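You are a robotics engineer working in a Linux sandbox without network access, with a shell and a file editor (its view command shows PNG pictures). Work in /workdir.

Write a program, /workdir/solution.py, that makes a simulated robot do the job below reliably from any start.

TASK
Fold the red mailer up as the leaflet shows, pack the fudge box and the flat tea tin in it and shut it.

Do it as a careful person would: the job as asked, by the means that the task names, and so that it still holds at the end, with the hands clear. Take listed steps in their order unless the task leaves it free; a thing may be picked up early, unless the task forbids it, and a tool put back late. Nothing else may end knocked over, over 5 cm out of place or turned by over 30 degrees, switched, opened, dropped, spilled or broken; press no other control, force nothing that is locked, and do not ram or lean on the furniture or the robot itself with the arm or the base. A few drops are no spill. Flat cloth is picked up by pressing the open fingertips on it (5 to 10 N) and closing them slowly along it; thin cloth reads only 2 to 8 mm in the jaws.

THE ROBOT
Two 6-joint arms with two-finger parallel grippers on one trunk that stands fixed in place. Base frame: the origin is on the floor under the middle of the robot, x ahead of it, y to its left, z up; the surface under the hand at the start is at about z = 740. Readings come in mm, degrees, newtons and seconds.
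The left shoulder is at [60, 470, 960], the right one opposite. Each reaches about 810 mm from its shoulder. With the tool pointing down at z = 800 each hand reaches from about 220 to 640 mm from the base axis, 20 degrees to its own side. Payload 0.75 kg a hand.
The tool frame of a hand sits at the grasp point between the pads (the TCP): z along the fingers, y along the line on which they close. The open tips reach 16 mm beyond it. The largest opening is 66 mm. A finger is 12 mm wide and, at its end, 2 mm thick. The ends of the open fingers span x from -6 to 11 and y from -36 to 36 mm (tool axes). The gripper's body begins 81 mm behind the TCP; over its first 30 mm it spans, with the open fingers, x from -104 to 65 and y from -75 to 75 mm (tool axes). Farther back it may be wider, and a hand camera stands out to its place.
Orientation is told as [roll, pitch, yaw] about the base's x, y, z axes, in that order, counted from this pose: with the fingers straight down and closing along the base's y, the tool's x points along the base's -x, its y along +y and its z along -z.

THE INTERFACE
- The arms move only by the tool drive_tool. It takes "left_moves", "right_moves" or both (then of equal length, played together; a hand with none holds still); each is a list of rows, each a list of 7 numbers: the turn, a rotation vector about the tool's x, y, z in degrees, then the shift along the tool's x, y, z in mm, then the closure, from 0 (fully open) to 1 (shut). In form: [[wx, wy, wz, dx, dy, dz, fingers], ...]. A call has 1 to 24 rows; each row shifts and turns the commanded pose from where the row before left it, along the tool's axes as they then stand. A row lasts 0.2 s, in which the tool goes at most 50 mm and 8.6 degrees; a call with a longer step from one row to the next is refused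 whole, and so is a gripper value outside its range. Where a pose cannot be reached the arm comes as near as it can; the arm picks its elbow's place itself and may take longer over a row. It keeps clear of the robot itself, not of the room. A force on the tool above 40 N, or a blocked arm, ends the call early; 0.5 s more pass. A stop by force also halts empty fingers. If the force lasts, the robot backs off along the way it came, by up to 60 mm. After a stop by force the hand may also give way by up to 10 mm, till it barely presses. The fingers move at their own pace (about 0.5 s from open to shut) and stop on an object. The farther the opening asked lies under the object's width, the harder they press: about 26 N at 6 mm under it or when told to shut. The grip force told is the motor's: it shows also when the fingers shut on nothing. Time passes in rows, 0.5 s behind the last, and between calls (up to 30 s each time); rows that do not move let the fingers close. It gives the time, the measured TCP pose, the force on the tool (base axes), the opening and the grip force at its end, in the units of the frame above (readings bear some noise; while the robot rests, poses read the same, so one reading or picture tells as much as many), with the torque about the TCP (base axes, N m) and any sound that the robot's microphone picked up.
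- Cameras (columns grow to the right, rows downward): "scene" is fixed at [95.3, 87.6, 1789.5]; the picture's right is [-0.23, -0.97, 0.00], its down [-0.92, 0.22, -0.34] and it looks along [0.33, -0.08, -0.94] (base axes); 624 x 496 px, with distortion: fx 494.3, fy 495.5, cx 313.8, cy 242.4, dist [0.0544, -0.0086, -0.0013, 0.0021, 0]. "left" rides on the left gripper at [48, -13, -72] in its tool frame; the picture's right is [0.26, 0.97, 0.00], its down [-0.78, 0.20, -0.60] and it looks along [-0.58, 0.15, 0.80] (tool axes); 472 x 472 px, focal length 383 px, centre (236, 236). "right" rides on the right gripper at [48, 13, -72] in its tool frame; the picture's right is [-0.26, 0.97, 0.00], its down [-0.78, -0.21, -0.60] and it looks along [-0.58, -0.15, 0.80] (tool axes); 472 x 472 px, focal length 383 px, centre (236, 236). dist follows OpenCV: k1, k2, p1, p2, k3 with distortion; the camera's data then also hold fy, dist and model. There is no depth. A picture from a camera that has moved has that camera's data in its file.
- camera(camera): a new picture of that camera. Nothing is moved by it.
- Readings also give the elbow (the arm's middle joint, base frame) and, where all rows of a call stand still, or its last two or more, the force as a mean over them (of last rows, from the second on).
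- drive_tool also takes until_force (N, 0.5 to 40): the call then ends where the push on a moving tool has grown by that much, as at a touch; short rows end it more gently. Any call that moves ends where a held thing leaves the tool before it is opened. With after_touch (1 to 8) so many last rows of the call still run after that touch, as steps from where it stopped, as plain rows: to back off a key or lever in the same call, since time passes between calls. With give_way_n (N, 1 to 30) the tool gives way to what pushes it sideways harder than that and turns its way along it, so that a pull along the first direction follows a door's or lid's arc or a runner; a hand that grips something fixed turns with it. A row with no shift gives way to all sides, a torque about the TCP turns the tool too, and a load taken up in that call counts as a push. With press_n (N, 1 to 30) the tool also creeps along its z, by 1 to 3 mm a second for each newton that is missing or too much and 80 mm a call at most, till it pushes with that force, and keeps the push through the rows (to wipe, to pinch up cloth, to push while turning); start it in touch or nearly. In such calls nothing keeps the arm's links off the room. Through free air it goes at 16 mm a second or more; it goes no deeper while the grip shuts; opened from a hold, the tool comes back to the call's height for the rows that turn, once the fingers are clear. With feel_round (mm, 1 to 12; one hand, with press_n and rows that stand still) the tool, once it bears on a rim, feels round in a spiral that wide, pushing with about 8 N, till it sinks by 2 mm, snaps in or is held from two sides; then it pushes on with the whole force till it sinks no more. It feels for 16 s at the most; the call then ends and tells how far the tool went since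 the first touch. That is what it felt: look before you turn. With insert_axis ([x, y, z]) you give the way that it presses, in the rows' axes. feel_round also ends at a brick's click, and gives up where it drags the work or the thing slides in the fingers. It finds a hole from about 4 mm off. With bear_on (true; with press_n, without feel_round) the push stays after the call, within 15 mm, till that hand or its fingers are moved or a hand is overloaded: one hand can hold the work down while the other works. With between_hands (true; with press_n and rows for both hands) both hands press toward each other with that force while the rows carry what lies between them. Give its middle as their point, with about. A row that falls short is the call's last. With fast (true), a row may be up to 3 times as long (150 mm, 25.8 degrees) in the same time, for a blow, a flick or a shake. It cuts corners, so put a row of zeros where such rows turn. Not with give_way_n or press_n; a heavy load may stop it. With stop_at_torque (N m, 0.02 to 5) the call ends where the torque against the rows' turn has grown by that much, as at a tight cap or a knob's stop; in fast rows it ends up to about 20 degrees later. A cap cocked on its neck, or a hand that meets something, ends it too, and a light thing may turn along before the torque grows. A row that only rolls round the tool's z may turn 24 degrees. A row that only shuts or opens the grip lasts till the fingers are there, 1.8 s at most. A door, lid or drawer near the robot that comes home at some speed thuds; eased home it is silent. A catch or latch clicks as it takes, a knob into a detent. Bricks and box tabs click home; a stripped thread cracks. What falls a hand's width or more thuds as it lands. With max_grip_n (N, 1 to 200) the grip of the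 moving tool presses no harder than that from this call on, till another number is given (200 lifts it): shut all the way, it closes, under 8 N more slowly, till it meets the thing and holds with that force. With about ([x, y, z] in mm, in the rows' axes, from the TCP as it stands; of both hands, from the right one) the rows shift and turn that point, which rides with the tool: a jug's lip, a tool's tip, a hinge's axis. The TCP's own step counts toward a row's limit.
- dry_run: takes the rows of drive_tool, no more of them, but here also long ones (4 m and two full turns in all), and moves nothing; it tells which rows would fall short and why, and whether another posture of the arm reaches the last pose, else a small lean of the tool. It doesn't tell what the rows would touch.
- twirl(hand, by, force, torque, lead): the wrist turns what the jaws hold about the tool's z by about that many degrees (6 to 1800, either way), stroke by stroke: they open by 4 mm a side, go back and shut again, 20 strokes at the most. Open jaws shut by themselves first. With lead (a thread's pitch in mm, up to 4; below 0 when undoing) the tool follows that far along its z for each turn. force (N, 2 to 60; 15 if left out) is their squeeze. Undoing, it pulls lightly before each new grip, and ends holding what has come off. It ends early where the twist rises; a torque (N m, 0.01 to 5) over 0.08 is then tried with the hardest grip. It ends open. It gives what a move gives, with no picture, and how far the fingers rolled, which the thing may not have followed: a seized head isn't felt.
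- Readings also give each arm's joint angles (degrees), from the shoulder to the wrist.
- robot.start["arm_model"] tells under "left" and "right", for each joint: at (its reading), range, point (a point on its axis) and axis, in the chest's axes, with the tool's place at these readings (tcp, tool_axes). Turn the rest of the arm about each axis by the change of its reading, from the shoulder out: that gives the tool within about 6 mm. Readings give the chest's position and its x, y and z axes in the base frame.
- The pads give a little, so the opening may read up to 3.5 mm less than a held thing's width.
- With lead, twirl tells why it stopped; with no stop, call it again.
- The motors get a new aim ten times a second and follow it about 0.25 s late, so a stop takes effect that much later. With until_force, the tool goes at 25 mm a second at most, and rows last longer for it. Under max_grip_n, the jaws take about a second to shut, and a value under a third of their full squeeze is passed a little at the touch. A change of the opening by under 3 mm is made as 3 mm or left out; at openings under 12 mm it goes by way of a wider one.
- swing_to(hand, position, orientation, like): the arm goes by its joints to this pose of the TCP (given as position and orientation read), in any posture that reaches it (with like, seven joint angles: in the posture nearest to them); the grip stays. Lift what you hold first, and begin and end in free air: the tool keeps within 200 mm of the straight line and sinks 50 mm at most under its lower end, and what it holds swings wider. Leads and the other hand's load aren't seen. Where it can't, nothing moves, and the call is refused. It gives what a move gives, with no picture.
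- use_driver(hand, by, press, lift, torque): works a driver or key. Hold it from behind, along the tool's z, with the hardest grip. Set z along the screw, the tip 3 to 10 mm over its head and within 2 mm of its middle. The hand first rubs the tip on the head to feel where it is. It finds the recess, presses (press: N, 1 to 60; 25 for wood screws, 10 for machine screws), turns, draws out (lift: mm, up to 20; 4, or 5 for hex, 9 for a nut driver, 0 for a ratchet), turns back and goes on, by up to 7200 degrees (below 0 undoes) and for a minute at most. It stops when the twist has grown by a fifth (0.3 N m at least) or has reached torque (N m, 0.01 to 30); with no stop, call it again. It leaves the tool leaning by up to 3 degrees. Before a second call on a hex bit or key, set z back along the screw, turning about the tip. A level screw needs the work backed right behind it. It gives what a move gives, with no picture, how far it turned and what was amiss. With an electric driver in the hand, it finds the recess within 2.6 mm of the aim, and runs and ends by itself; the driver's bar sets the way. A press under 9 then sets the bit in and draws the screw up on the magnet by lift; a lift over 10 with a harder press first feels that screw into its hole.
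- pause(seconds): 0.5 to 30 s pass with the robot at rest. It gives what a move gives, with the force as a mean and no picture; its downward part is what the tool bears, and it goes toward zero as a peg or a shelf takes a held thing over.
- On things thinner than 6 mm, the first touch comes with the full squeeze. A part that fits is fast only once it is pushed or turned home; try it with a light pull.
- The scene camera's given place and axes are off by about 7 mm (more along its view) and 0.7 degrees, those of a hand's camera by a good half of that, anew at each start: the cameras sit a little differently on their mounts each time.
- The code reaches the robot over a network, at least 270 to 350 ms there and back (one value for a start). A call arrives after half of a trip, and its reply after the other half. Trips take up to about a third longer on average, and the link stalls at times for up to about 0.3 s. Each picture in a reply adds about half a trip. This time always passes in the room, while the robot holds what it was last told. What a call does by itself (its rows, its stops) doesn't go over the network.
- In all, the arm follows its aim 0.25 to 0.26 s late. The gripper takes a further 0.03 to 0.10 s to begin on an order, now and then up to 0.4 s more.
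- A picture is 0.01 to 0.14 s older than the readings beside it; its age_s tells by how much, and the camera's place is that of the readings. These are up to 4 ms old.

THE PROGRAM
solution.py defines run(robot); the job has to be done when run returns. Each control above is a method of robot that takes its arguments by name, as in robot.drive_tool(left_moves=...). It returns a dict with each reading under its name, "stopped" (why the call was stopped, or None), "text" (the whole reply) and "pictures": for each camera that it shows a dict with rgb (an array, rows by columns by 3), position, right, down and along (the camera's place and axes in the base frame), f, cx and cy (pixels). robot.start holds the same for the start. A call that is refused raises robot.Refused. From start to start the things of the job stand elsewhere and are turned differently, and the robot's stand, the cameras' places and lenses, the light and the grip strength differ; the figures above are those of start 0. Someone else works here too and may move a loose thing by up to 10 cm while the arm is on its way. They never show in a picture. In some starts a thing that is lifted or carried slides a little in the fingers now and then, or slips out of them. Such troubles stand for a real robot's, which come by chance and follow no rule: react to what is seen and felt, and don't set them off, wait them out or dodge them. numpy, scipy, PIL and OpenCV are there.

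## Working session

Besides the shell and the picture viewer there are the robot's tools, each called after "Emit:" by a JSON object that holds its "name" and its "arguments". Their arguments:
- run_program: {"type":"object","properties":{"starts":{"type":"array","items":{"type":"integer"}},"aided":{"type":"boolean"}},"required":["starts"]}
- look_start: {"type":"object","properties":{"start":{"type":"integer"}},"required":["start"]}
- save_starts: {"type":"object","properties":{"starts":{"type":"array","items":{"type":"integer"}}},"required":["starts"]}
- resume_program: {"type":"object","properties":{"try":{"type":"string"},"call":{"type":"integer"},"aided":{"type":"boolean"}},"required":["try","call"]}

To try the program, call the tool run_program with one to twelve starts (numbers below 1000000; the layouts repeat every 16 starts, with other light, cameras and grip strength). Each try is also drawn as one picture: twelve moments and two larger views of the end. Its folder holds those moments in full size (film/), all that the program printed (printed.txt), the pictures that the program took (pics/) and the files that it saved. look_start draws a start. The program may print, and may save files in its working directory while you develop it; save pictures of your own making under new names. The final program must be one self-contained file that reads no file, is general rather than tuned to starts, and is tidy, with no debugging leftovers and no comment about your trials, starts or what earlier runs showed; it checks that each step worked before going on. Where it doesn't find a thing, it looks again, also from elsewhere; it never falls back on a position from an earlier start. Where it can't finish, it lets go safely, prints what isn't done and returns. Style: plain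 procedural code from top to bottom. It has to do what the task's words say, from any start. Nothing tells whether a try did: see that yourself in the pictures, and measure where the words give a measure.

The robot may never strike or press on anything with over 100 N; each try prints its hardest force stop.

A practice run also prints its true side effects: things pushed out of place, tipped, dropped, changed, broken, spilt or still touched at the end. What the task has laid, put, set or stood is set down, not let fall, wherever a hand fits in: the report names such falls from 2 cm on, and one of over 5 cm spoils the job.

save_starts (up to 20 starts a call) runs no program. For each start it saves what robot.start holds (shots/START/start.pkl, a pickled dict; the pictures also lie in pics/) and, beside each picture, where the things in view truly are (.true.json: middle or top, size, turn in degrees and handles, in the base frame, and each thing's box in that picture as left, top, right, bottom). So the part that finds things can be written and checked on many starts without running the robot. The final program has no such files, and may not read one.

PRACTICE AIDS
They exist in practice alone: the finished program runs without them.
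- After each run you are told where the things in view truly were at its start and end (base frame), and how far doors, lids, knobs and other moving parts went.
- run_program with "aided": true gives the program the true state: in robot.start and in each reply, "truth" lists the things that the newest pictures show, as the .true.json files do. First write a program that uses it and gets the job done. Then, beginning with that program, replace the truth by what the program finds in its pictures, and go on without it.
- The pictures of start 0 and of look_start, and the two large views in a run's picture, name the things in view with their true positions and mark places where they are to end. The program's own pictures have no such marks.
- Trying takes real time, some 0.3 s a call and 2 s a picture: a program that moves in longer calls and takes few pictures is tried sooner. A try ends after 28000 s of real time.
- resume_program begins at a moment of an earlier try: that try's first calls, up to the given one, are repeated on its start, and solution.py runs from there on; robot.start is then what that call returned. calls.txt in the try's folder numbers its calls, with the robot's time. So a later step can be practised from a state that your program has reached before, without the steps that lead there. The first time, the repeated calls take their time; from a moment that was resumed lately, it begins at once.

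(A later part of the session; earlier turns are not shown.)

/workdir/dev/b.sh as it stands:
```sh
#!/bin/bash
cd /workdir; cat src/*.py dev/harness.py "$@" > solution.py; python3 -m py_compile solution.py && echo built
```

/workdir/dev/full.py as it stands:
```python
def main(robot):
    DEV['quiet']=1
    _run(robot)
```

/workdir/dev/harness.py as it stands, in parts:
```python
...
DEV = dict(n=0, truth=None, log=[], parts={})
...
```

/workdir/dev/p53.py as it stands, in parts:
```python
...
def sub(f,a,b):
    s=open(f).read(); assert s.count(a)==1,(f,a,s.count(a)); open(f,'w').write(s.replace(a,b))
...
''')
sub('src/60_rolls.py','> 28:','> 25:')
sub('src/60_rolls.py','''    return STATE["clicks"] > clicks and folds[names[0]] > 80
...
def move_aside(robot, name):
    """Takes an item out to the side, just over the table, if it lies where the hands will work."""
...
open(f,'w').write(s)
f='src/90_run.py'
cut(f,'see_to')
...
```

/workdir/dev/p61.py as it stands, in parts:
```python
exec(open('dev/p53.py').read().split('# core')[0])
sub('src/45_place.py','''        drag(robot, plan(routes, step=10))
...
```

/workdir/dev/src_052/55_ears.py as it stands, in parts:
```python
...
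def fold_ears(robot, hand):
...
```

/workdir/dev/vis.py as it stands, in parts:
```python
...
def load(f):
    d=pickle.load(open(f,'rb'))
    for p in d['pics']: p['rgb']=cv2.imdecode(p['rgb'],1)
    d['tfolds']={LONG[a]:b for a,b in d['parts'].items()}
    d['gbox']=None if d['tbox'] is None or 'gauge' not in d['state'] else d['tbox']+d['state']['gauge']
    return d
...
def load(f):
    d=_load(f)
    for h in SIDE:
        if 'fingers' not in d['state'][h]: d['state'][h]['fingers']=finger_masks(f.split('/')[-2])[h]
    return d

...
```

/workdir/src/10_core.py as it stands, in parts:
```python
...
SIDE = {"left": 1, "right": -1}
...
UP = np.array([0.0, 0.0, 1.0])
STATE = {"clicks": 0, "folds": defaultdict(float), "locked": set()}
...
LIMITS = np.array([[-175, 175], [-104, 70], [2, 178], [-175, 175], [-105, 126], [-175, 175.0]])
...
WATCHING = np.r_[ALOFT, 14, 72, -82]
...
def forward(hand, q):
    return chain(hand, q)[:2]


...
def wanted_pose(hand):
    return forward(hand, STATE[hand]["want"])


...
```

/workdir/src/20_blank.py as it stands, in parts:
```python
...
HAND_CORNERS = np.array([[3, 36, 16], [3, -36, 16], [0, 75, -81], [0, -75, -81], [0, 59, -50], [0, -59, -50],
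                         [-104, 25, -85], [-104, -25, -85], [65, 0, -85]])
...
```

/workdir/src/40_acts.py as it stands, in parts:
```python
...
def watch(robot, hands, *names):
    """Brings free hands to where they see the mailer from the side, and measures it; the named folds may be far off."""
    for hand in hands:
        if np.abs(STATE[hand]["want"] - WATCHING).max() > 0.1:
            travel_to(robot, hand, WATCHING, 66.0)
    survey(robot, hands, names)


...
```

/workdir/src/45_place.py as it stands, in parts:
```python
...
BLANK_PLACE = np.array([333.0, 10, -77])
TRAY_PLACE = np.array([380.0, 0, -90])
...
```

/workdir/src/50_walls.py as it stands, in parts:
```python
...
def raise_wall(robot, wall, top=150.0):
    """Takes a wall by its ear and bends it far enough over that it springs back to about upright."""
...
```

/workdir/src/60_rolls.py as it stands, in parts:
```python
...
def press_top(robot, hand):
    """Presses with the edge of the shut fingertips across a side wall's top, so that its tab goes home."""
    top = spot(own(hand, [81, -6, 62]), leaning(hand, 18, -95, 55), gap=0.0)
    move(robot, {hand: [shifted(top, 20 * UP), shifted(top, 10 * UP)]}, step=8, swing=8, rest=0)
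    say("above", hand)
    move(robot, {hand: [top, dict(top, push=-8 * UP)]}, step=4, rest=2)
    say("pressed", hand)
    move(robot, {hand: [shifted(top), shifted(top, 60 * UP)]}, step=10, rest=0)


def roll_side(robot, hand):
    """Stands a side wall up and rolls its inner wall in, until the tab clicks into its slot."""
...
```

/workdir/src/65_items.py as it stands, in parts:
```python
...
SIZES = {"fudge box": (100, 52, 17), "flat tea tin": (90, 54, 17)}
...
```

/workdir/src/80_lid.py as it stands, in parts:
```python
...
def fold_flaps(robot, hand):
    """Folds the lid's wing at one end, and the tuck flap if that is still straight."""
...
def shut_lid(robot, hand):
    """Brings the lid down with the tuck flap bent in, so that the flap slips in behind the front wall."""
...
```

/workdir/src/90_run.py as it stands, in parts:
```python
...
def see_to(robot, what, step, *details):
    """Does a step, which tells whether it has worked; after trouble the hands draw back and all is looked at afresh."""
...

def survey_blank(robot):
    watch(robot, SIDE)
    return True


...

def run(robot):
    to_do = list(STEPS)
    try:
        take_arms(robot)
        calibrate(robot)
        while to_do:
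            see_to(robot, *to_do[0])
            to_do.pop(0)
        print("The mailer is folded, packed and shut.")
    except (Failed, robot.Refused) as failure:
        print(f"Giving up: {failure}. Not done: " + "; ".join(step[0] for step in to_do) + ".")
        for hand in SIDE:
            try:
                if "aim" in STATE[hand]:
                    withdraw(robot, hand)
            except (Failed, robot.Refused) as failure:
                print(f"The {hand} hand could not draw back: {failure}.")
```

Emit:
{"name": "resume_program", "arguments": {"try": "060_start31", "call": 93, "aided": true}}

```text
start 31: the program ran to its end; ended at 548 s after 110 calls; force stops 0; side effects: none; picture: runs/061_start31/film.png
truly, at the start (base frame, mm): red mailer middle [369.0, -40.0, 741.0], turned -163.0 degrees; fudge box middle [386.0, 332.0, 748.0], turned -158.0 degrees; red mailer inside top [370.0, -44.0, 743.0], turned -163.0 degrees; flat tea tin middle [349.0, -436.0, 748.0], turned -16.0 degrees; red mailer left front ear middle [448.0, 67.0, 741.0], turned to -0.0 degrees (shut 90.0, open 0.0); red mailer front wall middle [345.0, 37.0, 741.0], turned to 0.0 degrees (shut 90.0, open 0.0); red mailer lid middle [416.0, -192.0, 741.0], turned to -0.0 degrees (shut 90.0, open 0.0); red mailer right lid wing middle [322.0, -221.0, 741.0], turned to 0.0 degrees (shut 90.0, open 0.0); red mailer back wall middle [392.0, -117.0, 741.0], turned to -0.0 degrees (shut 90.0, open 0.0); red mailer right back ear middle [289.0, -147.0, 741.0], turned to 0.0 degrees (shut 90.0, open 0.0); red mailer tuck flap middle [438.0, -264.0, 741.0], turned to -0.0 degrees (shut 90.0, open 0.0); red mailer left outer wall middle [481.0, -5.0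, 741.0], turned to -0.0 degrees (shut 90.0, open 0.0); red mailer left wall top middle [512.0, 4.0, 741.0], turned to -0.0 degrees (shut 90.0, open 0.0); red mailer left lid wing middle [509.0, -164.0, 741.0], turned to 0.0 degrees (shut 90.0, open 0.0); red mailer left inner wall middle [542.0, 13.0, 741.0], turned to -0.0 degrees (shut 90.0, open 0.0); red mailer left back ear middle [495.0, -84.0, 741.0], turned to 0.0 degrees (shut 90.0, open 0.0)
truly, at the end (base frame, mm): red mailer middle [338.0, 4.0, 742.0], turned -76.0 degrees; fudge box middle [386.0, 332.0, 748.0], turned -158.0 degrees; red mailer inside top [341.0, 4.0, 743.0], turned -76.0 degrees; flat tea tin middle [349.0, -436.0, 748.0], turned -16.0 degrees; red mailer left lid wing middle [373.0, 113.0, 850.0], turned to 0.3 degrees (shut 90.0, open 0.0); red mailer right lid wing middle [420.0, -77.0, 849.0], turned to 0.3 degrees (shut 90.0, open 0.0); red mailer tuck flap middle [402.0, 19.0, 924.0], turned to 0.5 degrees (shut 90.0, open 0.0); red mailer right inner wall middle [381.0, -173.0, 743.0], turned to -0.0 degrees (shut 90.0, open 0.0); red mailer left back ear middle [368.0, 121.0, 769.0], turned to -10.5 degrees (shut 90.0, open 0.0); red mailer left inner wall middle [294.0, 180.0, 741.0], turned to 0.3 degrees (shut 90.0, open 0.0); red mailer right wall top middle [373.0, -142.0, 742.0], turned to 0.4 degrees (shut 90.0, open 0.0); red mailer right front ear middle [309.0, -114.0, 769.0], turned to -1.5 degrees (shut 90.0, open 0.0); red mailer left wall top middle [302.0, 149.0, 742.0], turned to -0.1 degrees (shut 90.0, open 0.0); red mailer right back ear middle [416.0, -88.0, 769.0], turned to -2.5 degrees (shut 90.0, open 0.0); red mailer lid middle [396.0, 18.0, 849.0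], turned to 0.1 degrees (shut 90.0, open 0.0); red mailer right outer wall middle [366.0, -111.0, 742.0], turned to 0.8 degrees (shut 90.0, open 0.0)
truly, parts that move: red mailer left front ear turns from 90 (shut) to 0 (open) degrees: -0 at the start, -26.9 to 0.2 on the way, -12.2 at the end; red mailer front wall turns from 90 (shut) to 0 (open) degrees: 0 at the start, 0 to 146.2 on the way, 82.5 at the end; red mailer lid turns from 90 (shut) to 0 (open) degrees: -0 at the start, -0 to 0.1 on the way, 0.1 at the end; red mailer right lid wing turns from 90 (shut) to 0 (open) degrees: 0 at the start, 0 to 0.4 on the way, 0.3 at the end; red mailer back wall turns from 90 (shut) to 0 (open) degrees: -0 at the start, -0.1 to 145.1 on the way, 85.2 at the end; red mailer right back ear turns from 90 (shut) to 0 (open) degrees: 0 at the start, -31.5 to 88.1 on the way, -2.5 at the end; red mailer tuck flap turns from 90 (shut) to 0 (open) degrees: -0 at the start, -0 to 0.6 on the way, 0.5 at the end; red mailer left outer wall turns from 90 (shut) to 0 (open) degrees: -0 at the start, -3.4 to 0.2 on the way, -0.2 at the end
-4.  6.] | Rfe=48 box 341 14 741 yaw -81 tilt 0
[127 304s] 60 r:[ 95.9 -72.9  37.6] e[ 0.9 -4.4 -2.6] F[ 0. -3.  1.] | F=54 Rfe=27 box 341 14 741 yaw -81 tilt 0
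[131 312s] outside l:[-182.3   -5.     4.2] e[-1.7 -1.1 -0.7] F[-3. -2. 16.] | F=57 Rfe=27 box 346 11 742 yaw -83 tilt 0
[134 334s] over l:[-182.4   -4.4    4. ] e[-1.9 -0.5 -0.9] F[-5. -3. 21.] r:[ 98.8 -20.6  27.7] e[ 4.2 -2.8  0.6] F[ 9. -7. 21.] | F=146 Lfe=-27 Rfe=-26 box 346 11 741 yaw -83 tilt 0
[135 338s] back r:[ 99.7 -45.8  40.3] e[ 3.7  0.5 -2.8] F[0. 4. 1.] | F=98 Lfe=-12 Lout=-2 box 346 11 742 yaw -83 tilt 1
   ~~ 146 agree 0.83 box [342.6  14.5 -82.8] err [0.7 0.9 0.1] F=88 Lfe=-0(-12) Rfe=-2(-2)
True
[149 387s] grip r:[ 35.  -55.5  40.5] e[ 3.  -2.3 -1.9] F[ 3. -2.  2.] | F=83 Lfe=-12 box 348 11 742 yaw -84 tilt 0
[151 392s] carried r:[ 34.5 -53.4 110.4] e[ 2.5 -0.2 -2.1] F[-0.  0. -2.] | F=83 Lfe=-12 box 340 8 742 yaw -78 tilt 0
   ~~ 156 agree 0.87 box [336.3  10.5 -77.8] err [0.5 0.5 0. ] Lfe=-5(-12)
[160 422s] hold l:[-22.5  -7.1   4.7] e[-2.1 -3.1 -0.2] F[-4. -2. 28.] | F=83 Lfe=-12 box 340 7 741 yaw -78 tilt 0
   ~~ 162 agree 0.84 box [336.4   9.  -77.6] err [0.3 0.  0.2] Lfe=-7(-12)
[166 436s] table r:[139.9  68.1   0.4] e[ 3.1 -1.9  0.4] F[ 6. -8. 17.] | F=83 Lfe=-12 box 340 7 741 yaw -78 tilt 0
[167 437s] edge r:[131.   68.2   0.5] e[-0.8 -1.8  0.5] F[16. -7.  4.] | F=83 Lfe=-12 box 341 7 741 yaw -77 tilt 0
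[168 441s] top r:[86.6 68.5 44.2] e[ 5.5 -1.8 -4.4] F[ 4. -3.  0.] | F=83 Lfe=-12 box 341 7 741 yaw -77 tilt 0
   ~~ 175 agree 0.89 box [337.5   9.6 -76.8] err [0.5 0.7 0.1] Rbe=45(44)
[181 475s] around r:[93.2 93.  10.8] e[ 0.4 -0.5  1.5] F[ 1. -4.  2.] | F=83 Lfe=-12 Rbe=44 box 341 7 741 yaw -77 tilt 0
[182 478s] grip 1.6 r:[92.5 94.7  9.5] e[-0.2  1.2  0.1] F[ 2. -3.  1.] | F=83 Lfe=-12 Rbe=46 box 341 7 741 yaw -77 tilt 0
[183 481s] 60 r:[99.3 67.3 35.9] e[ 4.4 -1.1 -4.3] F[-1.  3.  1.] | B=52 F=83 Lfe=-12 Rbe=26 box 339 5 741 yaw -78 tilt 0
[187 489s] outside l:[-183.1   -6.7    4.5] e[-1.5 -2.2 -0.3] F[-2. -4. 19.] | B=56 Lfe=-12 Rbe=26 box 337 3 742 yaw -76 tilt 0
[190 510s] over l:[-182.9   -6.5    4.5] e[-1.3 -2.  -0.3] F[-4. -4. 20.] r:[99.4 18.7 28.7] e[5.1 0.7 1.1] F[-1.  5.  6.] | B=145 Lbe=-24 Lfe=-12 Lout=-3 Rbe=-32 box 337 3 743 yaw -77 tilt 1
[191 514s] back r:[100.2  45.1  39.9] e[ 4.2 -1.6 -3.3] F[ 4. -6.  6.] | B=97 Lbe=-10 Lfe=-12 Rbe=-5 box 338 3 742 yaw -76 tilt 0
   ~~ 203 agree 0.83 box [333.8   6.1 -76.5] err [ 0.1  0.4 -0.5] B=84 Rbe=-1(-2)
True
```

```bash
cd /workdir; python3 - <<'EOF'
import pickle,glob
for f in ['runs/061_start31/v146.set','runs/061_start31/v156.set','runs/061_start31/v203.set']:
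    d=pickle.load(open(f,'rb')); print({k:round(v) for k,v in d['fresh'].items() if k in 'F B'.split()}, round(d['parts']['F']))
EOF
for s in 16 17 18 19 21 26 28 30; do grep -h -B1 -E 'DONE standing|DONE folding the left ears' runs/060_start$s/log.txt | grep -oE '(\] DONE [a-z ]+| [FB]=[0-9()]+)' | tr '\n' ' '; grep -c straight runs/060_start$s/log.txt;  done; grep -h -E '\] hold' runs/060_start1[6-9]/log.txt | grep -oE ' [FB]=[0-9]+' | tr '\n' ' '
```

```text
{} 87
{'B': 0} 83
{} 82
 F=87 ] DONE standing the front wall up   B=85 ] DONE standing the back wall up  ] DONE folding the left ears in  1
 F=87 ] DONE standing the front wall up   B=85 ] DONE standing the back wall up  ] DONE folding the left ears in  1
 F=87(86) ] DONE standing the front wall up   F=86  B=85 ] DONE standing the back wall up  ] DONE folding the left ears in  1
 F=86 ] DONE standing the front wall up   B=85 ] DONE standing the back wall up  ] DONE folding the left ears in  1
 F=87 ] DONE standing the front wall up   B=85 ] DONE standing the back wall up  ] DONE folding the left ears in  1
 F=87 ] DONE standing the front wall up   B=85 ] DONE standing the back wall up  ] DONE folding the left ears in  1
 F=87 ] DONE standing the front wall up   B=85 ] DONE standing the back wall up  ] DONE folding the left ears in  1
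 F=87 ] DONE standing the front wall up   B=85 ] DONE standing the back wall up  ] DONE folding the left ears in  1
 F=83  B=84  F=82  B=79  F=80  B=83  F=90  B=88  F=90  B=90  F=90  B=89  F=89  B=89  F=89  B=90  F=90  B=90  F=90  F=83  B=84  F=81  B=78  F=81  B=82  F=90  B=89  F=90  B=89  F=90  B=89  F=89  B=89  F=90  B=90  F=90  B=90  F=90  F=82  B=83  F=82  B=79  F=79  B=83  F=90  B=88  F=90  B=89  F=90  B=89  F=89  B=89  F=89  B=90  F=90  B=90  F=90  F=82  B=83  F=82  B=79  F=78  B=84  F=89  B=88  F=90  B=89  F=89  B=89  F=89  B=89  F=89  B=90  F=90  B=90  F=90 
```

```bash
cd /workdir; cat dev/dryfull.py | head -60
```

```text
"""python3 dev/dryfull.py layout [upto] [dx dy dyaw]: whole job against an ideal robot"""
import sys,json
ARG=sys.argv[1:]; sys.argv=[sys.argv[0],'/dev/null']
exec(open('/workdir/dev/dry.py').read().replace("main(Fake()); say('end')",""))
PLAT=(180,833)
LOW=[]
_rc=row_check
def row_check(qs,moving):
    _rc(qs,moving)
    for h in moving:
        A=np.vstack(list(hand_cloud(h,*qs[h]).values())); A=A[A[:,2]<TABLE+30]
        if len(A) and DEV.get('low'): LOW.append(A)
def sync():
    r=STATE['reply']=dict(STATE['reply'],stopped=None)
    for h in SIDE:
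        q=STATE[h]['want']-STATE[h]['offset']; p,ax=forward(h,q)
        r[h+'_position']=p; r[h+'_orientation']=Rotation.from_matrix(ax@TOOL_DOWN).as_euler('xyz',degrees=True); r[h+'_joint angles']=np.insert(q,2,0); r[h+'_grip_width']=max(STATE[h]['gap'],2.)
def holds(hand,name): return STATE[hand]['gap']==0 and DEV.get('item')
def locate_item(robot,cam,name): DEV['item']=1
def survey(*a): STATE['clicks']+=1
is_packed=take_arms=calibrate=nop
_s=say
_sh=shove
def shove(robot,goal):
    spots=max(({'left': a, 'right': b} for a in PRESS_SPOTS for b in PRESS_SPOTS), key=lambda pair: shove_merit(pair, goal)); print('  shove',goal,spots['left'][:2],spots['right'][:2],round(shove_merit(spots,goal))); _sh(robot,goal)
def say(tag='',hands=(),at=None):
    if tag.startswith('DONE') or any(d<(3 if '.f~' not in k else 4) for k,d in WORST.items()):
        print(f'{tag[:34]:12s}',' '.join(f'{k}:{d-(10 if ".f~" in k else 0):.0f}' for k,d in WORST.items() if d<(3 if '.f~' not in k else 4)))
    WORST.clear()
    if tag.startswith('DONE moving the flat'): DEV['low']=1
    if tag.startswith('DONE rolling the left'): DEV['low']=0
    pass
    if len(ARG)>1 and ARG[1] in tag: raise SystemExit
def see_to(robot,what,step,*d):
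    step(robot,*d); say('DONE '+what)
restore('009_start13/cal'); STATE['folds']=defaultdict(float)
T=json.load(open(f'/workdir/shots/{ARG[0]}/pics/000_scene.true.json')); T=T if isinstance(T,list) else T['things']
L={0:(405,-6,131,398,407,391,-290),2:(398,-40,-17,325,394,418,-250),9:(385,-31,-52,361,351,343,-423),11:(398,80,-146,460,338,528,-287)}
for c in ('left','right','scene'):
    T=json.load(open(f'/workdir/shots/{ARG[0]}/pics/000_{c}.true.json')); T=T if isinstance(T,list) else T['things']
    for a in T:
        if a['name']=='red mailer': STATE['box']=np.array([*a['centre'][:2],a['yaw']],float)
        if a['name'] in SIZES: STATE['items'][a['name']]=np.array([*a['centre'][:2],a['yaw']],float)
if len(ARG)>2:
    off=np.array(ARG[2:5],float); BLANK_PLACE+=off*[.55,.6,1]; TRAY_PLACE+=off
print('layout',ARG[0],STATE['box'],STATE['items'])
for h in SIDE: STATE[h]['want']=PARKED.copy(); STATE[h]['gap']=66.
sync()
try: fold_and_pack(Fake())
except Failed as e: print("FAILED",e,traceback.format_exc()[-700:],STATE["left"]["want"],STATE["right"]["want"])
if LOW: np.save('/tmp/low.npy',np.vstack(LOW))
```

```bash
cd /workdir; cat > dev/reach.py <<'EOF'
"""joint-limit and platform margins of every step at the ends of the place tolerances"""
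import glob,itertools,copy,sys
exec(''.join(open(f).read() for f in sorted(glob.glob('/workdir/src/*.py'))))
np.set_printoptions(precision=0,suppress=True)
W={}
def nop(*a,**k): pass
say=say_plain=say_fit=dwell=limit_grip=check_grip=bring_to=nop
def survey(*a): STATE['clicks']+=1
def follow(robot,paths,rest=1,carrying=False):
    for h,path in paths.items():
        for q,g,p in path:
            m=np.minimum(q-LIMITS[:,0],LIMITS[:,1]-q); j=m.argmin(); W['j']=min(W.get('j',(99,)),(round(m[j]),h[0],int(j)))
            p_,ax=forward(h,q); c=p_+HAND_CORNERS@ax.T; W['p']=min(W.get('p',(99,)),(round(np.maximum(c[:,0]-185,c[:,2]-833).min()),h[0])); W['x']=max(W.get('x',0),round(c[:,0].max()))
        STATE[h].update(want=q,gap=g,push=p)
def swing_to(robot,h,q): STATE[h]['want']=q
def true_pose(h): return wanted_pose(h)
def opening(h): return max(STATE[h]['gap'],2)
def force_on(h): return np.zeros(3)
def fresh(box,folds):
    STATE.update(box=np.array(box,float),folds=defaultdict(float,folds),locked=set(),reply=defaultdict(float))
    for h in SIDE: STATE[h]=dict(want=WATCHING.copy(),gap=66.,push=np.zeros(3))
def trial(name,place,tol,folds,f):
    out={}; bad=[]
    for s in itertools.product((-1,1),repeat=3):
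        W.clear(); fresh(place+np.array(s)*tol,folds)
        try: f()
        except Failed as e: bad.append((s,str(e)))
        for k in 'jp': out[k]=min(out.get(k,((99,),)),(W[k],s))
        out['x']=max(out.get('x',0),W['x'])
    print(name,tol,out,bad)
if __name__=='__main__':
    for tol in ([8,14,6],[14,20,9]):
        trial('front',BLANK_PLACE,tol,{},lambda:raise_wall(None,'front'))
        trial('back',BLANK_PLACE,tol,{'front':87},lambda:raise_wall(None,'back'))
    F={'front':84,'back':83}
    for tol in ([12,17,4],[20,25,9]):
        for h in SIDE:
            trial('ears '+h,TRAY_PLACE,tol,F,lambda:fold_ears(None,h))
            trial('roll '+h,TRAY_PLACE,tol,F,lambda:roll_side(None,h))
            trial('flaps '+h,TRAY_PLACE,tol,{'front':90,'back':90},lambda:fold_flaps(None,h))
        trial('lid',TRAY_PLACE,tol,{'front':90,'back':90,'lid':50,'tuck':56},lambda:shut_lid(None,'left'))
EOF
time python3 dev/reach.py
```

```text
front [8, 14, 6] {'j': ((11, 'l', 5), (-1, -1, 1)), 'p': ((0, 'l'), (-1, -1, 1)), 'x': 555} []
back [8, 14, 6] {'j': ((7, 'r', 5), (1, 1, 1)), 'p': ((0, 'l'), (-1, -1, 1)), 'x': 602} []
front [14, 20, 9] {'j': ((4, 'l', 5), (-1, -1, 1)), 'p': ((-13, 'l'), (-1, -1, 1)), 'x': 559} []
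back [14, 20, 9] {'j': ((4, 'l', 5), (-1, -1, 1)), 'p': ((-13, 'l'), (-1, -1, 1)), 'x': 616} []
ears left [12, 17, 4] {'j': ((6, 'l', 1), (1, -1, -1)), 'p': ((14, 'l'), (-1, -1, 1)), 'x': 596} []
roll left [12, 17, 4] {'j': ((1, 'l', 5), (-1, 1, -1)), 'p': ((26, 'r'), (-1, -1, -1)), 'x': 575} []
flaps left [12, 17, 4] {'j': ((24, 'l', 1), (1, -1, -1)), 'p': ((74, 'l'), (-1, -1, 1)), 'x': 572} []
ears right [12, 17, 4] {'j': ((6, 'r', 1), (1, 1, 1)), 'p': ((14, 'r'), (-1, -1, -1)), 'x': 596} []
roll right [12, 17, 4] {'j': ((1, 'r', 5), (-1, -1, 1)), 'p': ((26, 'l'), (-1, -1, 1)), 'x': 575} []
flaps right [12, 17, 4] {'j': ((24, 'r', 1), (1, 1, 1)), 'p': ((74, 'r'), (-1, -1, -1)), 'x': 572} []
lid [12, 17, 4] {'j': ((8, 'l', 4), (-1, 1, 1)), 'p': ((-6, 'l'), (-1, -1, 1)), 'x': 565} []
ears left [20, 25, 9] {'j': ((2, 'l', 1), (1, 1, -1)), 'p': ((-9, 'l'), (-1, -1, 1)), 'x': 623} [((1, -1, -1), 'the left arm cannot reach [526. 115. 821.]')]
roll left [20, 25, 9] {'j': ((-1, 'l', 5), (-1, 1, -1)), 'p': ((7, 'l'), (-1, -1, 1)), 'x': 577} [((-1, 1, -1), 'the left arm cannot reach [350. 115. 811.]'), ((1, 1, -1), 'the left arm cannot reach [390. 115. 811.]')]
flaps left [20, 25, 9] {'j': ((18, 'l', 1), (1, -1, -1)), 'p': ((57, 'l'), (-1, -1, 1)), 'x': 598} []
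ears right [20, 25, 9] {'j': ((2, 'r', 1), (1, -1, 1)), 'p': ((-9, 'r'), (-1, -1, -1)), 'x': 623} [((1, 1, 1), 'the right arm cannot reach [ 526. -115.  821.]')]
roll right [20, 25, 9] {'j': ((-1, 'r', 5), (-1, -1, 1)), 'p': ((7, 'r'), (-1, -1, -1)), 'x': 577} [((-1, -1, 1), 'the right arm cannot reach [ 350. -115.  811.]'), ((1, -1, 1), 'the right arm cannot reach [ 390. -115.  811.]')]
flaps right [20, 25, 9] {'j': ((18, 'r', 1), (1, 1, 1)), 'p': ((57, 'r'), (-1, -1, -1)), 'x': 598} []
lid [20, 25, 9] {'j': ((2, 'l', 4), (-1, 1, 1)), 'p': ((-29, 'l'), (-1, -1, 1)), 'x': 574} [((1, -1, -1), 'the left arm cannot reach [438. -17. 950.]')]
real	0m35.241s
user	0m35.165s
sys	0m0.252s
```

```bash
cd /workdir; cat > dev/e.py <<'EOF'
def main(robot):
    DEV['terse']=1
    d=pickle.load(open('/workdir/runs/053_start15/v502.set','rb')); STATE.update(d['state']); DEV['n']=502; STATE['folds'].update(lid=50.,tuck=56.)
    see_to(robot,'lid',shut_lid,'left')
EOF
dev/b.sh dev/e.py
```

```text
built
```

Emit:
{"name": "resume_program", "arguments": {"try": "053_start15", "call": 502, "aided": true}}

```text
start 15: the program ran to its end; ended at 1638 s after 57 calls; force stops 0; side effects: none; picture: runs/062_start15/film.png
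truly, at the start (base frame, mm): red mailer middle [369.0, -40.0, 741.0], turned -163.0 degrees; fudge box middle [386.0, 332.0, 748.0], turned -158.0 degrees; red mailer inside top [370.0, -44.0, 743.0], turned -163.0 degrees; flat tea tin middle [349.0, -436.0, 748.0], turned -16.0 degrees; red mailer front wall middle [345.0, 37.0, 741.0], turned to 0.0 degrees (shut 90.0, open 0.0); red mailer left front ear middle [448.0, 67.0, 741.0], turned to -0.0 degrees (shut 90.0, open 0.0); red mailer right front ear middle [243.0, 4.0, 741.0], turned to -0.0 degrees (shut 90.0, open 0.0); red mailer left outer wall middle [481.0, -5.0, 741.0], turned to -0.0 degrees (shut 90.0, open 0.0); red mailer right outer wall middle [256.0, -74.0, 741.0], turned to -0.0 degrees (shut 90.0, open 0.0); red mailer left wall top middle [512.0, 4.0, 741.0], turned to -0.0 degrees (shut 90.0, open 0.0); red mailer right back ear middle [289.0, -147.0, 741.0], turned to 0.0 degrees (shut 90.0, open 0.0); red mailer right wall top middle [225.0, -84.0, 741.0], turned to -0.0 degrees (shut 90.0, open 0.0); red mailer left inner wall middle [542.0, 13.0, 741.0], turned to -0.0 degrees (shut 90.0, open 0.0); red mailer right inner wall middle [195.0, -93.0, 741.0], turned to 0.0 degrees (shut 90.0, open 0.0); red mailer back wall middle [392.0, -117.0, 741.0], turned to -0.0 degrees (shut 90.0, open 0.0); red mailer right lid wing middle [322.0, -221.0, 741.0], turned to 0.0 degrees (shut 90.0, open 0.0)
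truly, at the end (base frame, mm): flat tea tin middle [349.0, -436.0, 748.0], turned -16.0 degrees; red mailer right wall top middle [386.0, -89.0, 800.0], turned to 89.9 degrees (shut 90.0, open 0.0); red mailer left wall top middle [395.0, 82.0, 800.0], turned to 89.7 degrees (shut 90.0, open 0.0); red mailer right outer wall middle [386.0, -92.0, 771.0], turned to 89.5 degrees (shut 90.0, open 0.0); red mailer left outer wall middle [395.0, 85.0, 771.0], turned to 89.5 degrees (shut 90.0, open 0.0); red mailer right lid wing middle [388.0, -81.0, 776.0], turned to 88.9 degrees (shut 90.0, open 0.0); red mailer right inner wall middle [386.0, -85.0, 771.0], turned to 89.4 degrees (shut 90.0, open 0.0); red mailer left lid wing middle [395.0, 74.0, 776.0], turned to 88.9 degrees (shut 90.0, open 0.0); red mailer left inner wall middle [394.0, 78.0, 771.0], turned to 89.6 degrees (shut 90.0, open 0.0); red mailer lid middle [391.0, -3.0, 797.0], turned to 91.4 degrees (shut 90.0, open 0.0); red mailer front wall middle [339.0, -1.0, 770.0], turned to 89.2 degrees (shut 90.0, open 0.0); red mailer tuck flap middle [342.0, -1.0, 769.0], turned to 88.1 degrees (shut 90.0, open 0.0); red mailer back wall middle [441.0, -6.0, 771.0], turned to 91.2 degrees (shut 90.0, open 0.0)
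truly, parts that move: red mailer front wall turns from 90 (shut) to 0 (open) degrees: 0 at the start, 0 to 90.7 on the way, 89.2 at the end; red mailer left front ear turns from 90 (shut) to 0 (open) degrees: -0 at the start, -0 to 89.4 on the way, 89.4 at the end; red mailer right front ear turns from 90 (shut) to 0 (open) degrees: -0 at the start, -0 to 89.4 on the way, 89.4 at the end; red mailer left outer wall turns from 90 (shut) to 0 (open) degrees: -0 at the start, -0 to 89.5 on the way, 89.5 at the end; red mailer right outer wall turns from 90 (shut) to 0 (open) degrees: -0 at the start, -0 to 89.6 on the way, 89.5 at the end; red mailer left wall top turns from 90 (shut) to 0 (open) degrees: -0 at the start, -0 to 89.9 on the way, 89.7 at the end; red mailer right back ear turns from 90 (shut) to 0 (open) degrees: 0 at the start, 0 to 0 on the way, 0 at the end; red mailer right wall top turns from 90 (shut) to 0 (open) degrees: -0 at the start, -0 to 89.9 on the way, 89.9 at the end
ID=3 Lwing=84 Rwing=86 TUCK=55 box 390 -3 742 yaw -92 tilt 0
   ~~ 528 agree 0.93 box [388.   -1.1 -92.3] err [ 1.1 -0.3 -0.3] LID=-1(1) TUCK=53(54)
[532 1568s] hold r:[85.9 -6.2 62. ] e[ 1.6 -4.1 -2.5] F[ 1.  2. 22.] | B=90 F=90 Lwing=84 Rwing=86 TUCK=54 box 391 -3 742 yaw -92 tilt 0
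   ~~ 534 agree 0.91 box [387.7  -2.  -92.5] err [ 0.9 -1.2 -0.4] 
[537 1584s] shut (0, 38, -10) 31 30.7 l:[-14.6  32.  172. ] e[-0.6 -4.7 -8.4] F[0. 2. 4.] | B=90 F=90 LID=2 Lwing=84 Rwing=86 TUCK=64 box 390 -3 741 yaw -92 tilt 0
[538 1585s] shut (2, 62, -12) 38 38.9 l:[-15.8  22.5 166.4] e[-1.8 -2.9 -5.3] F[-0.  0.  4.] | B=90 F=90 LID=8 Lwing=84 Rwing=86 TUCK=72 box 390 -3 741 yaw -92 tilt 0
[539 1588s] shut (10, 84, -12) 38 38.9 l:[-15.6   7.1 155.4] e[-1.6 -1.2 -1.8] F[2. 4. 4.] | B=90 F=90 LID=16 Lwing=84 Rwing=86 TUCK=85 box 390 -3 741 yaw -92 tilt 0
[540 1591s] shut (24, 98, -6) 32 31.0 l:[-15.9 -15.6 134.3] e[-1.9 -4.  -3.6] F[4. 3. 4.] | B=90 F=90 LID=31 Lwing=84 Rwing=86 TUCK=99 box 390 -3 741 yaw -92 tilt 0
[541 1593s] shut (38, 110, 0) 34 32.0 l:[-15.6 -27.9 115.9] e[-1.6 -3.4 -0.8] F[ 4. -1.  4.] | B=90 F=90 LID=43 Lwing=88 Rwing=88 TUCK=106 box 390 -3 741 yaw -92 tilt 0
[542 1596s] shut (48, 117, 5) 35 34.6 l:[-16.1 -31.8  99.4] e[-2.1 -1.6 -2.1] F[ 4. -1.  2.] | F=90 LID=52 Lwing=88 Rwing=88 TUCK=115 box 390 -3 741 yaw -92 tilt 0
[543 1598s] shut (56, 118, 9) 37 35.3 l:[-15.9 -36.   90.3] e[-1.9 -1.2  0.7] F[ 4. -1.  6.] | F=90 LID=58 Lwing=88 Rwing=88 TUCK=115 box 391 -3 741 yaw -93 tilt 0
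[544 1599s] shut (63, 115, 11) 42 41.2 l:[-16.5 -39.7  81. ] e[-2.5 -0.6  2. ] F[ 1. -1.  4.] | F=90 LID=64 Lwing=88 Rwing=88 TUCK=111 box 391 -3 741 yaw -93 tilt 0
[545 1601s] shut (69, 110, 12) 49 46.9 l:[-17.4 -47.1  66.6] e[-3.4 -4.2 -2.9] F[-0. -3.  6.] | F=90 LID=75 Lwing=88 Rwing=88 TUCK=101 box 391 -3 741 yaw -93 tilt 0
[546 1603s] press (69, 55, 3) l:[-18.1  -1.2  76.1] e[-4.1 -1.9 -5. ] F[ 1.  3. -1.] | F=90 LID=75 Lwing=88 Rwing=89 TUCK=101 box 391 -3 741 yaw -93 tilt 0
[547 1605s] press (80, 60, 4) l:[-18.6  -7.2  65.9] e[-4.6  0.2 -6. ] F[1. 2. 4.] | F=89 LID=85 Lwing=89 Rwing=89 TUCK=94 box 391 -3 741 yaw -93 tilt 0
[548 1607s] press (90, 64, 6) l:[-19.7 -11.3  58.6] e[-5.7  1.2 -2.9] F[-3. -1. 17.] | F=89 LID=91 Lwing=89 Rwing=89 TUCK=88 box 391 -3 741 yaw -93 tilt 0
   ~~ 559 agree 0.87 box [387.3  -1.  -92.9] err [0.7 0.2 0. ] LID=90(91) TUCK=90(88) Lwing=83(89)
[559 1636s] DONE lid | B=91 F=89 LID=91 Lwing=89 Rwing=89 TUCK=88 box 390 -3 741 yaw -93 tilt 0
```

```bash
cd /workdir; for s in 31 28 21; do awk '/DONE rolling the right/,/DONE rolling the left/' runs/060_start$s/log.txt | tail -12 | sed -E 's/ R[a-z]+=-?[0-9]+//g; s/ L(be|fe)=[0-9]+//g' | cut -c1-170; grep -E 'Ltop' runs/060_start$s/log.txt | tail -60 | grep -oE 'Ltop=[0-9]+' | uniq | tr '\n' ' '; echo; done
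```

```text
[446 1282s] roll 11 gap 8.0 l:[-84.2 -11.4  18.4] e[0.3 0.2 2.4] F[ 6.  4. -2.] | B=89 F=90 Lin=111 Lout=90 Ltop=69 box 387 -6 742 yaw -92 tilt 0
[447 1284s] shut 8.0 l:[-84.3 -11.7  18.4] e[ 0.2 -0.1  2.4] F[ 6.  2. -3.] | B=89 F=90 Lin=111 Lout=90 Ltop=69 box 387 -5 742 yaw -92 tilt 0
[448 1285s] light 8.8 8.4 l:[-84.4 -11.8  18.4] e[ 0.1 -0.2  2.4] F[ 5.  3. -2.] | B=89 F=90 Lin=111 Lout=90 Ltop=69 box 387 -5 742 yaw -92 tilt 0
[449 1287s] slide 8.8 9.0 l:[-84.  -11.8  17.8] e[ 0.5 -0.9  3.8] F[-6. -6. 15.] | B=89 F=90 Lin=110 Lout=90 Ltop=70 box 387 -5 741 yaw -92 tilt 0
[450 1289s] slide 9.2 6.9 l:[-84.4 -10.3  14.3] e[ 0.1 -0.5  3.3] F[-2. -2. 19.] | B=89 F=90 Lin=109 Lout=90 Ltop=72 box 387 -5 741 yaw -92 tilt 0
[451 1290s] slide 9.2 7.5 l:[-84.2  -8.9  11.9] e[0.3 0.2 2.9] F[-1. -1. 20.] | B=89 F=89 Lin=108 Lout=90 Ltop=72 box 387 -5 741 yaw -92 tilt 0
[454 1298s] above l:[-82.8  -7.5  70.9] e[-1.8 -1.5 -1.1] F[2. 0. 2.] | F=89 Lin=107 Lout=90 Ltop=72 box 387 -5 742 yaw -92 tilt 0
   ## 455 {'heard': 'click'}
[455 1300s] pressed l:[-82.6  -7.3  62.1] e[-1.6 -1.3  0.1] F[ 3.  0. 14.] | F=89 Lin=96 Lout=90 Ltop=83 box 387 -5 741 yaw -92 tilt 0
[456 1303s] rolled l:[-82.6  -6.6 121.1] e[-1.6 -0.6 -0.9] F[ 0.  0. -3.] | F=90 Lin=95 Lout=90 Ltop=84 box 387 -5 742 yaw -92 tilt 0
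   ~~ 464 agree 0.88 box [384.2  -2.5 -91.9] err [ 1.5  0.6 -0. ] Lout=93(90) Ltop=92(84) Lin=88(95)
[464 1324s] DONE rolling the left side wall in | Lin=95 Lout=90 Ltop=84 box 387 -5 741 yaw -92 tilt 0
Ltop=84 Ltop=92 Ltop=84 Ltop=93 Ltop=84 Ltop=93 Ltop=83 Ltop=93 Ltop=83 Ltop=93 Ltop=83 Ltop=93 Ltop=83 Ltop=93 Ltop=82 Ltop=93 Ltop=82 Ltop=93 Ltop=82 Ltop=93 Ltop=82 Ltop=93 Ltop=82 
[388 1070s] roll 11 gap 8.2 l:[-85.2 -12.4  18.9] e[-0.7 -0.8  2.9] F[ 3. -0. -1.] | B=89 F=90 Lin=109 Lout=90 Ltop=71 box 389 0 741 yaw -86 tilt 0
[389 1072s] shut 8.2 l:[-85.2 -12.5  19. ] e[-0.7 -0.9  3. ] F[ 4.  0. -3.] | B=89 F=90 Lin=109 Lout=90 Ltop=71 box 389 0 742 yaw -86 tilt 0
[390 1074s] light 9.0 7.4 l:[-85.2 -12.5  19. ] e[-0.7 -0.9  3. ] F[ 4.  1. -2.] | B=89 F=90 Lin=109 Lout=90 Ltop=71 box 389 0 742 yaw -86 tilt 0
   ## 391 {'heard': 'click'}
[391 1075s] slide 9.0 8.2 l:[-84.9 -12.2  15.8] e[-0.4 -1.3  1.8] F[-1. -3. 12.] | B=89 F=90 Lin=100 Lout=90 Ltop=80 box 389 0 741 yaw -86 tilt 0
[392 1077s] slide 9.0 7.8 l:[-85.  -10.8  12.7] e[-0.5 -0.9  1.7] F[-2. -3. 16.] | B=89 F=90 Lin=100 Lout=90 Ltop=80 box 389 0 741 yaw -86 tilt 0
[393 1078s] slide 9.0 8.3 l:[-85.   -9.4  10.3] e[-0.5 -0.3  1.3] F[-1. -2. 18.] | B=89 F=90 Lin=100 Lout=90 Ltop=80 box 389 0 741 yaw -86 tilt 0
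[396 1086s] above l:[-82.3  -6.1  71.7] e[-1.3 -0.1 -0.3] F[ 1. -1.  2.] | F=90 Lin=99 Lout=90 Ltop=80 box 389 0 742 yaw -86 tilt 0
[397 1088s] pressed l:[-81.6  -5.7  61.5] e[-0.6  0.3 -0.5] F[ 4.  1. 12.] | F=90 Lin=91 Lout=90 Ltop=88 box 389 0 741 yaw -86 tilt 0
[398 1090s] rolled l:[-82.   -4.9 119.1] e[-1.   1.1 -2.9] F[-0.  0. -3.] | F=90 Lin=90 Lout=90 Ltop=90 box 389 0 742 yaw -86 tilt 0
   ~~ 406 agree 0.88 box [384.6  -0.4 -86.8] err [ 1.3  0.9 -0.2] Lout=90(90) Ltop=92(90) Lin=88(90)
[406 1111s] DONE rolling the left side wall in | Lin=90 Lout=90 Ltop=90 box 389 0 741 yaw -86 tilt 0
Ltop=71 Ltop=80 Ltop=88 Ltop=90 Ltop=92 Ltop=90 Ltop=89 Ltop=88 Ltop=93 Ltop=88 
[359 1008s] roll 11 gap 8.2 l:[-85.5 -11.2  18.1] e[-1.   0.4  2.1] F[ 3.  2. -0.] | B=89 F=90 Lin=110 Lout=90 Ltop=70 box 388 -4 742 yaw -87 tilt 0
[360 1010s] shut 8.2 l:[-85.6 -11.4  18.1] e[-1.1  0.2  2.1] F[4. 2. 0.] | B=89 F=90 Lin=110 Lout=90 Ltop=70 box 387 -4 742 yaw -87 tilt 0
[361 1011s] light 8.8 9.1 l:[-85.7 -11.6  18.2] e[-1.2 -0.   2.2] F[ 4.  2. -0.] | B=89 F=90 Lin=110 Lout=90 Ltop=70 box 387 -4 742 yaw -87 tilt 0
   ## 362 {'heard': 'click'}
[362 1013s] slide 9.1 6.7 l:[-85.6 -11.4  15.4] e[-1.1 -0.5  1.4] F[-3. -3. 11.] | B=89 F=90 Lin=100 Lout=90 Ltop=80 box 387 -4 741 yaw -87 tilt 0
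[363 1015s] slide 9.1 6.4 l:[-85.7  -9.9  11.4] e[-1.2 -0.   0.4] F[-4. -2. 16.] | B=89 F=90 Lin=100 Lout=90 Ltop=80 box 387 -4 741 yaw -87 tilt 0
[364 1017s] slide 9.2 6.8 l:[-85.5  -8.6   8.7] e[-1.   0.6 -0.3] F[-1. -0. 19.] | B=89 F=90 Lin=100 Lout=90 Ltop=80 box 387 -4 741 yaw -87 tilt 0
[367 1024s] above l:[-83.9  -6.2  70.6] e[-2.9 -0.2 -1.4] F[-0. -0.  2.] | F=90 Lin=100 Lout=90 Ltop=80 box 387 -4 742 yaw -87 tilt 0
[368 1026s] pressed l:[-83.3  -5.7  61.5] e[-2.3  0.3 -0.5] F[ 3.  2. 13.] | F=90 Lin=90 Lout=90 Ltop=89 box 387 -4 741 yaw -87 tilt 0
[369 1028s] rolled l:[-81.7  -5.7 119.8] e[-0.7  0.3 -2.2] F[-0. -1. -2.] | F=90 Lin=89 Lout=90 Ltop=90 box 387 -4 741 yaw -87 tilt 0
   ~~ 377 agree 0.88 box [387.8  -2.5 -86.8] err [1.  0.2 0.2] Lout=92(90) Ltop=92(90) Lin=88(89)(91)
[377 1050s] DONE rolling the left side wall in | Lin=89 Lout=90 Ltop=90 box 387 -4 741 yaw -87 tilt 0
Ltop=85 Ltop=90 Ltop=70 Ltop=80 Ltop=89 Ltop=90 Ltop=92 Ltop=90 Ltop=89 Ltop=88 
```

```bash
cd /workdir; cat > dev/p63.py <<'EOF'
exec(open('dev/p53.py').read().split('# core')[0])
sub('src/60_rolls.py','dict(top, push=-8 * UP)','dict(top, push=-13 * UP)')
s=open('src/90_run.py').read()
a=s.index('def survey_blank'); b=s.index('def run(')
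s=s[:a]+'''def clear_way(robot):
    """Sees that no item lies where the hands will work, and measures the mailer anew."""
    clear = all([move_aside(robot, name) for name in SIZES])
    watch(robot, SIDE)
    return clear


CLEARING = [("clearing room round the mailer", clear_way)]
STEPS = (CLEARING + [(f"standing the {wall} wall up", raise_wall, wall) for wall in ("front", "back")]
         + [(f"folding the {hand} ears in", fold_ears, hand) for hand in ("right", "left")]
         + CLEARING + [(f"rolling the {hand} side wall in", roll_side, hand) for hand in ("right", "left")]
         + [(f"packing the {name}", pack, name) for name in SIZES]
         + [(f"folding the lid's {hand} flaps", fold_flaps, hand) for hand in ("right", "left")]
         + [("shutting the lid", shut_lid, "left")])


'''+s[b:]
open('src/90_run.py','w').write(s)
EOF
python3 dev/p63.py; dev/b.sh dev/full.py
```

```text
built
```

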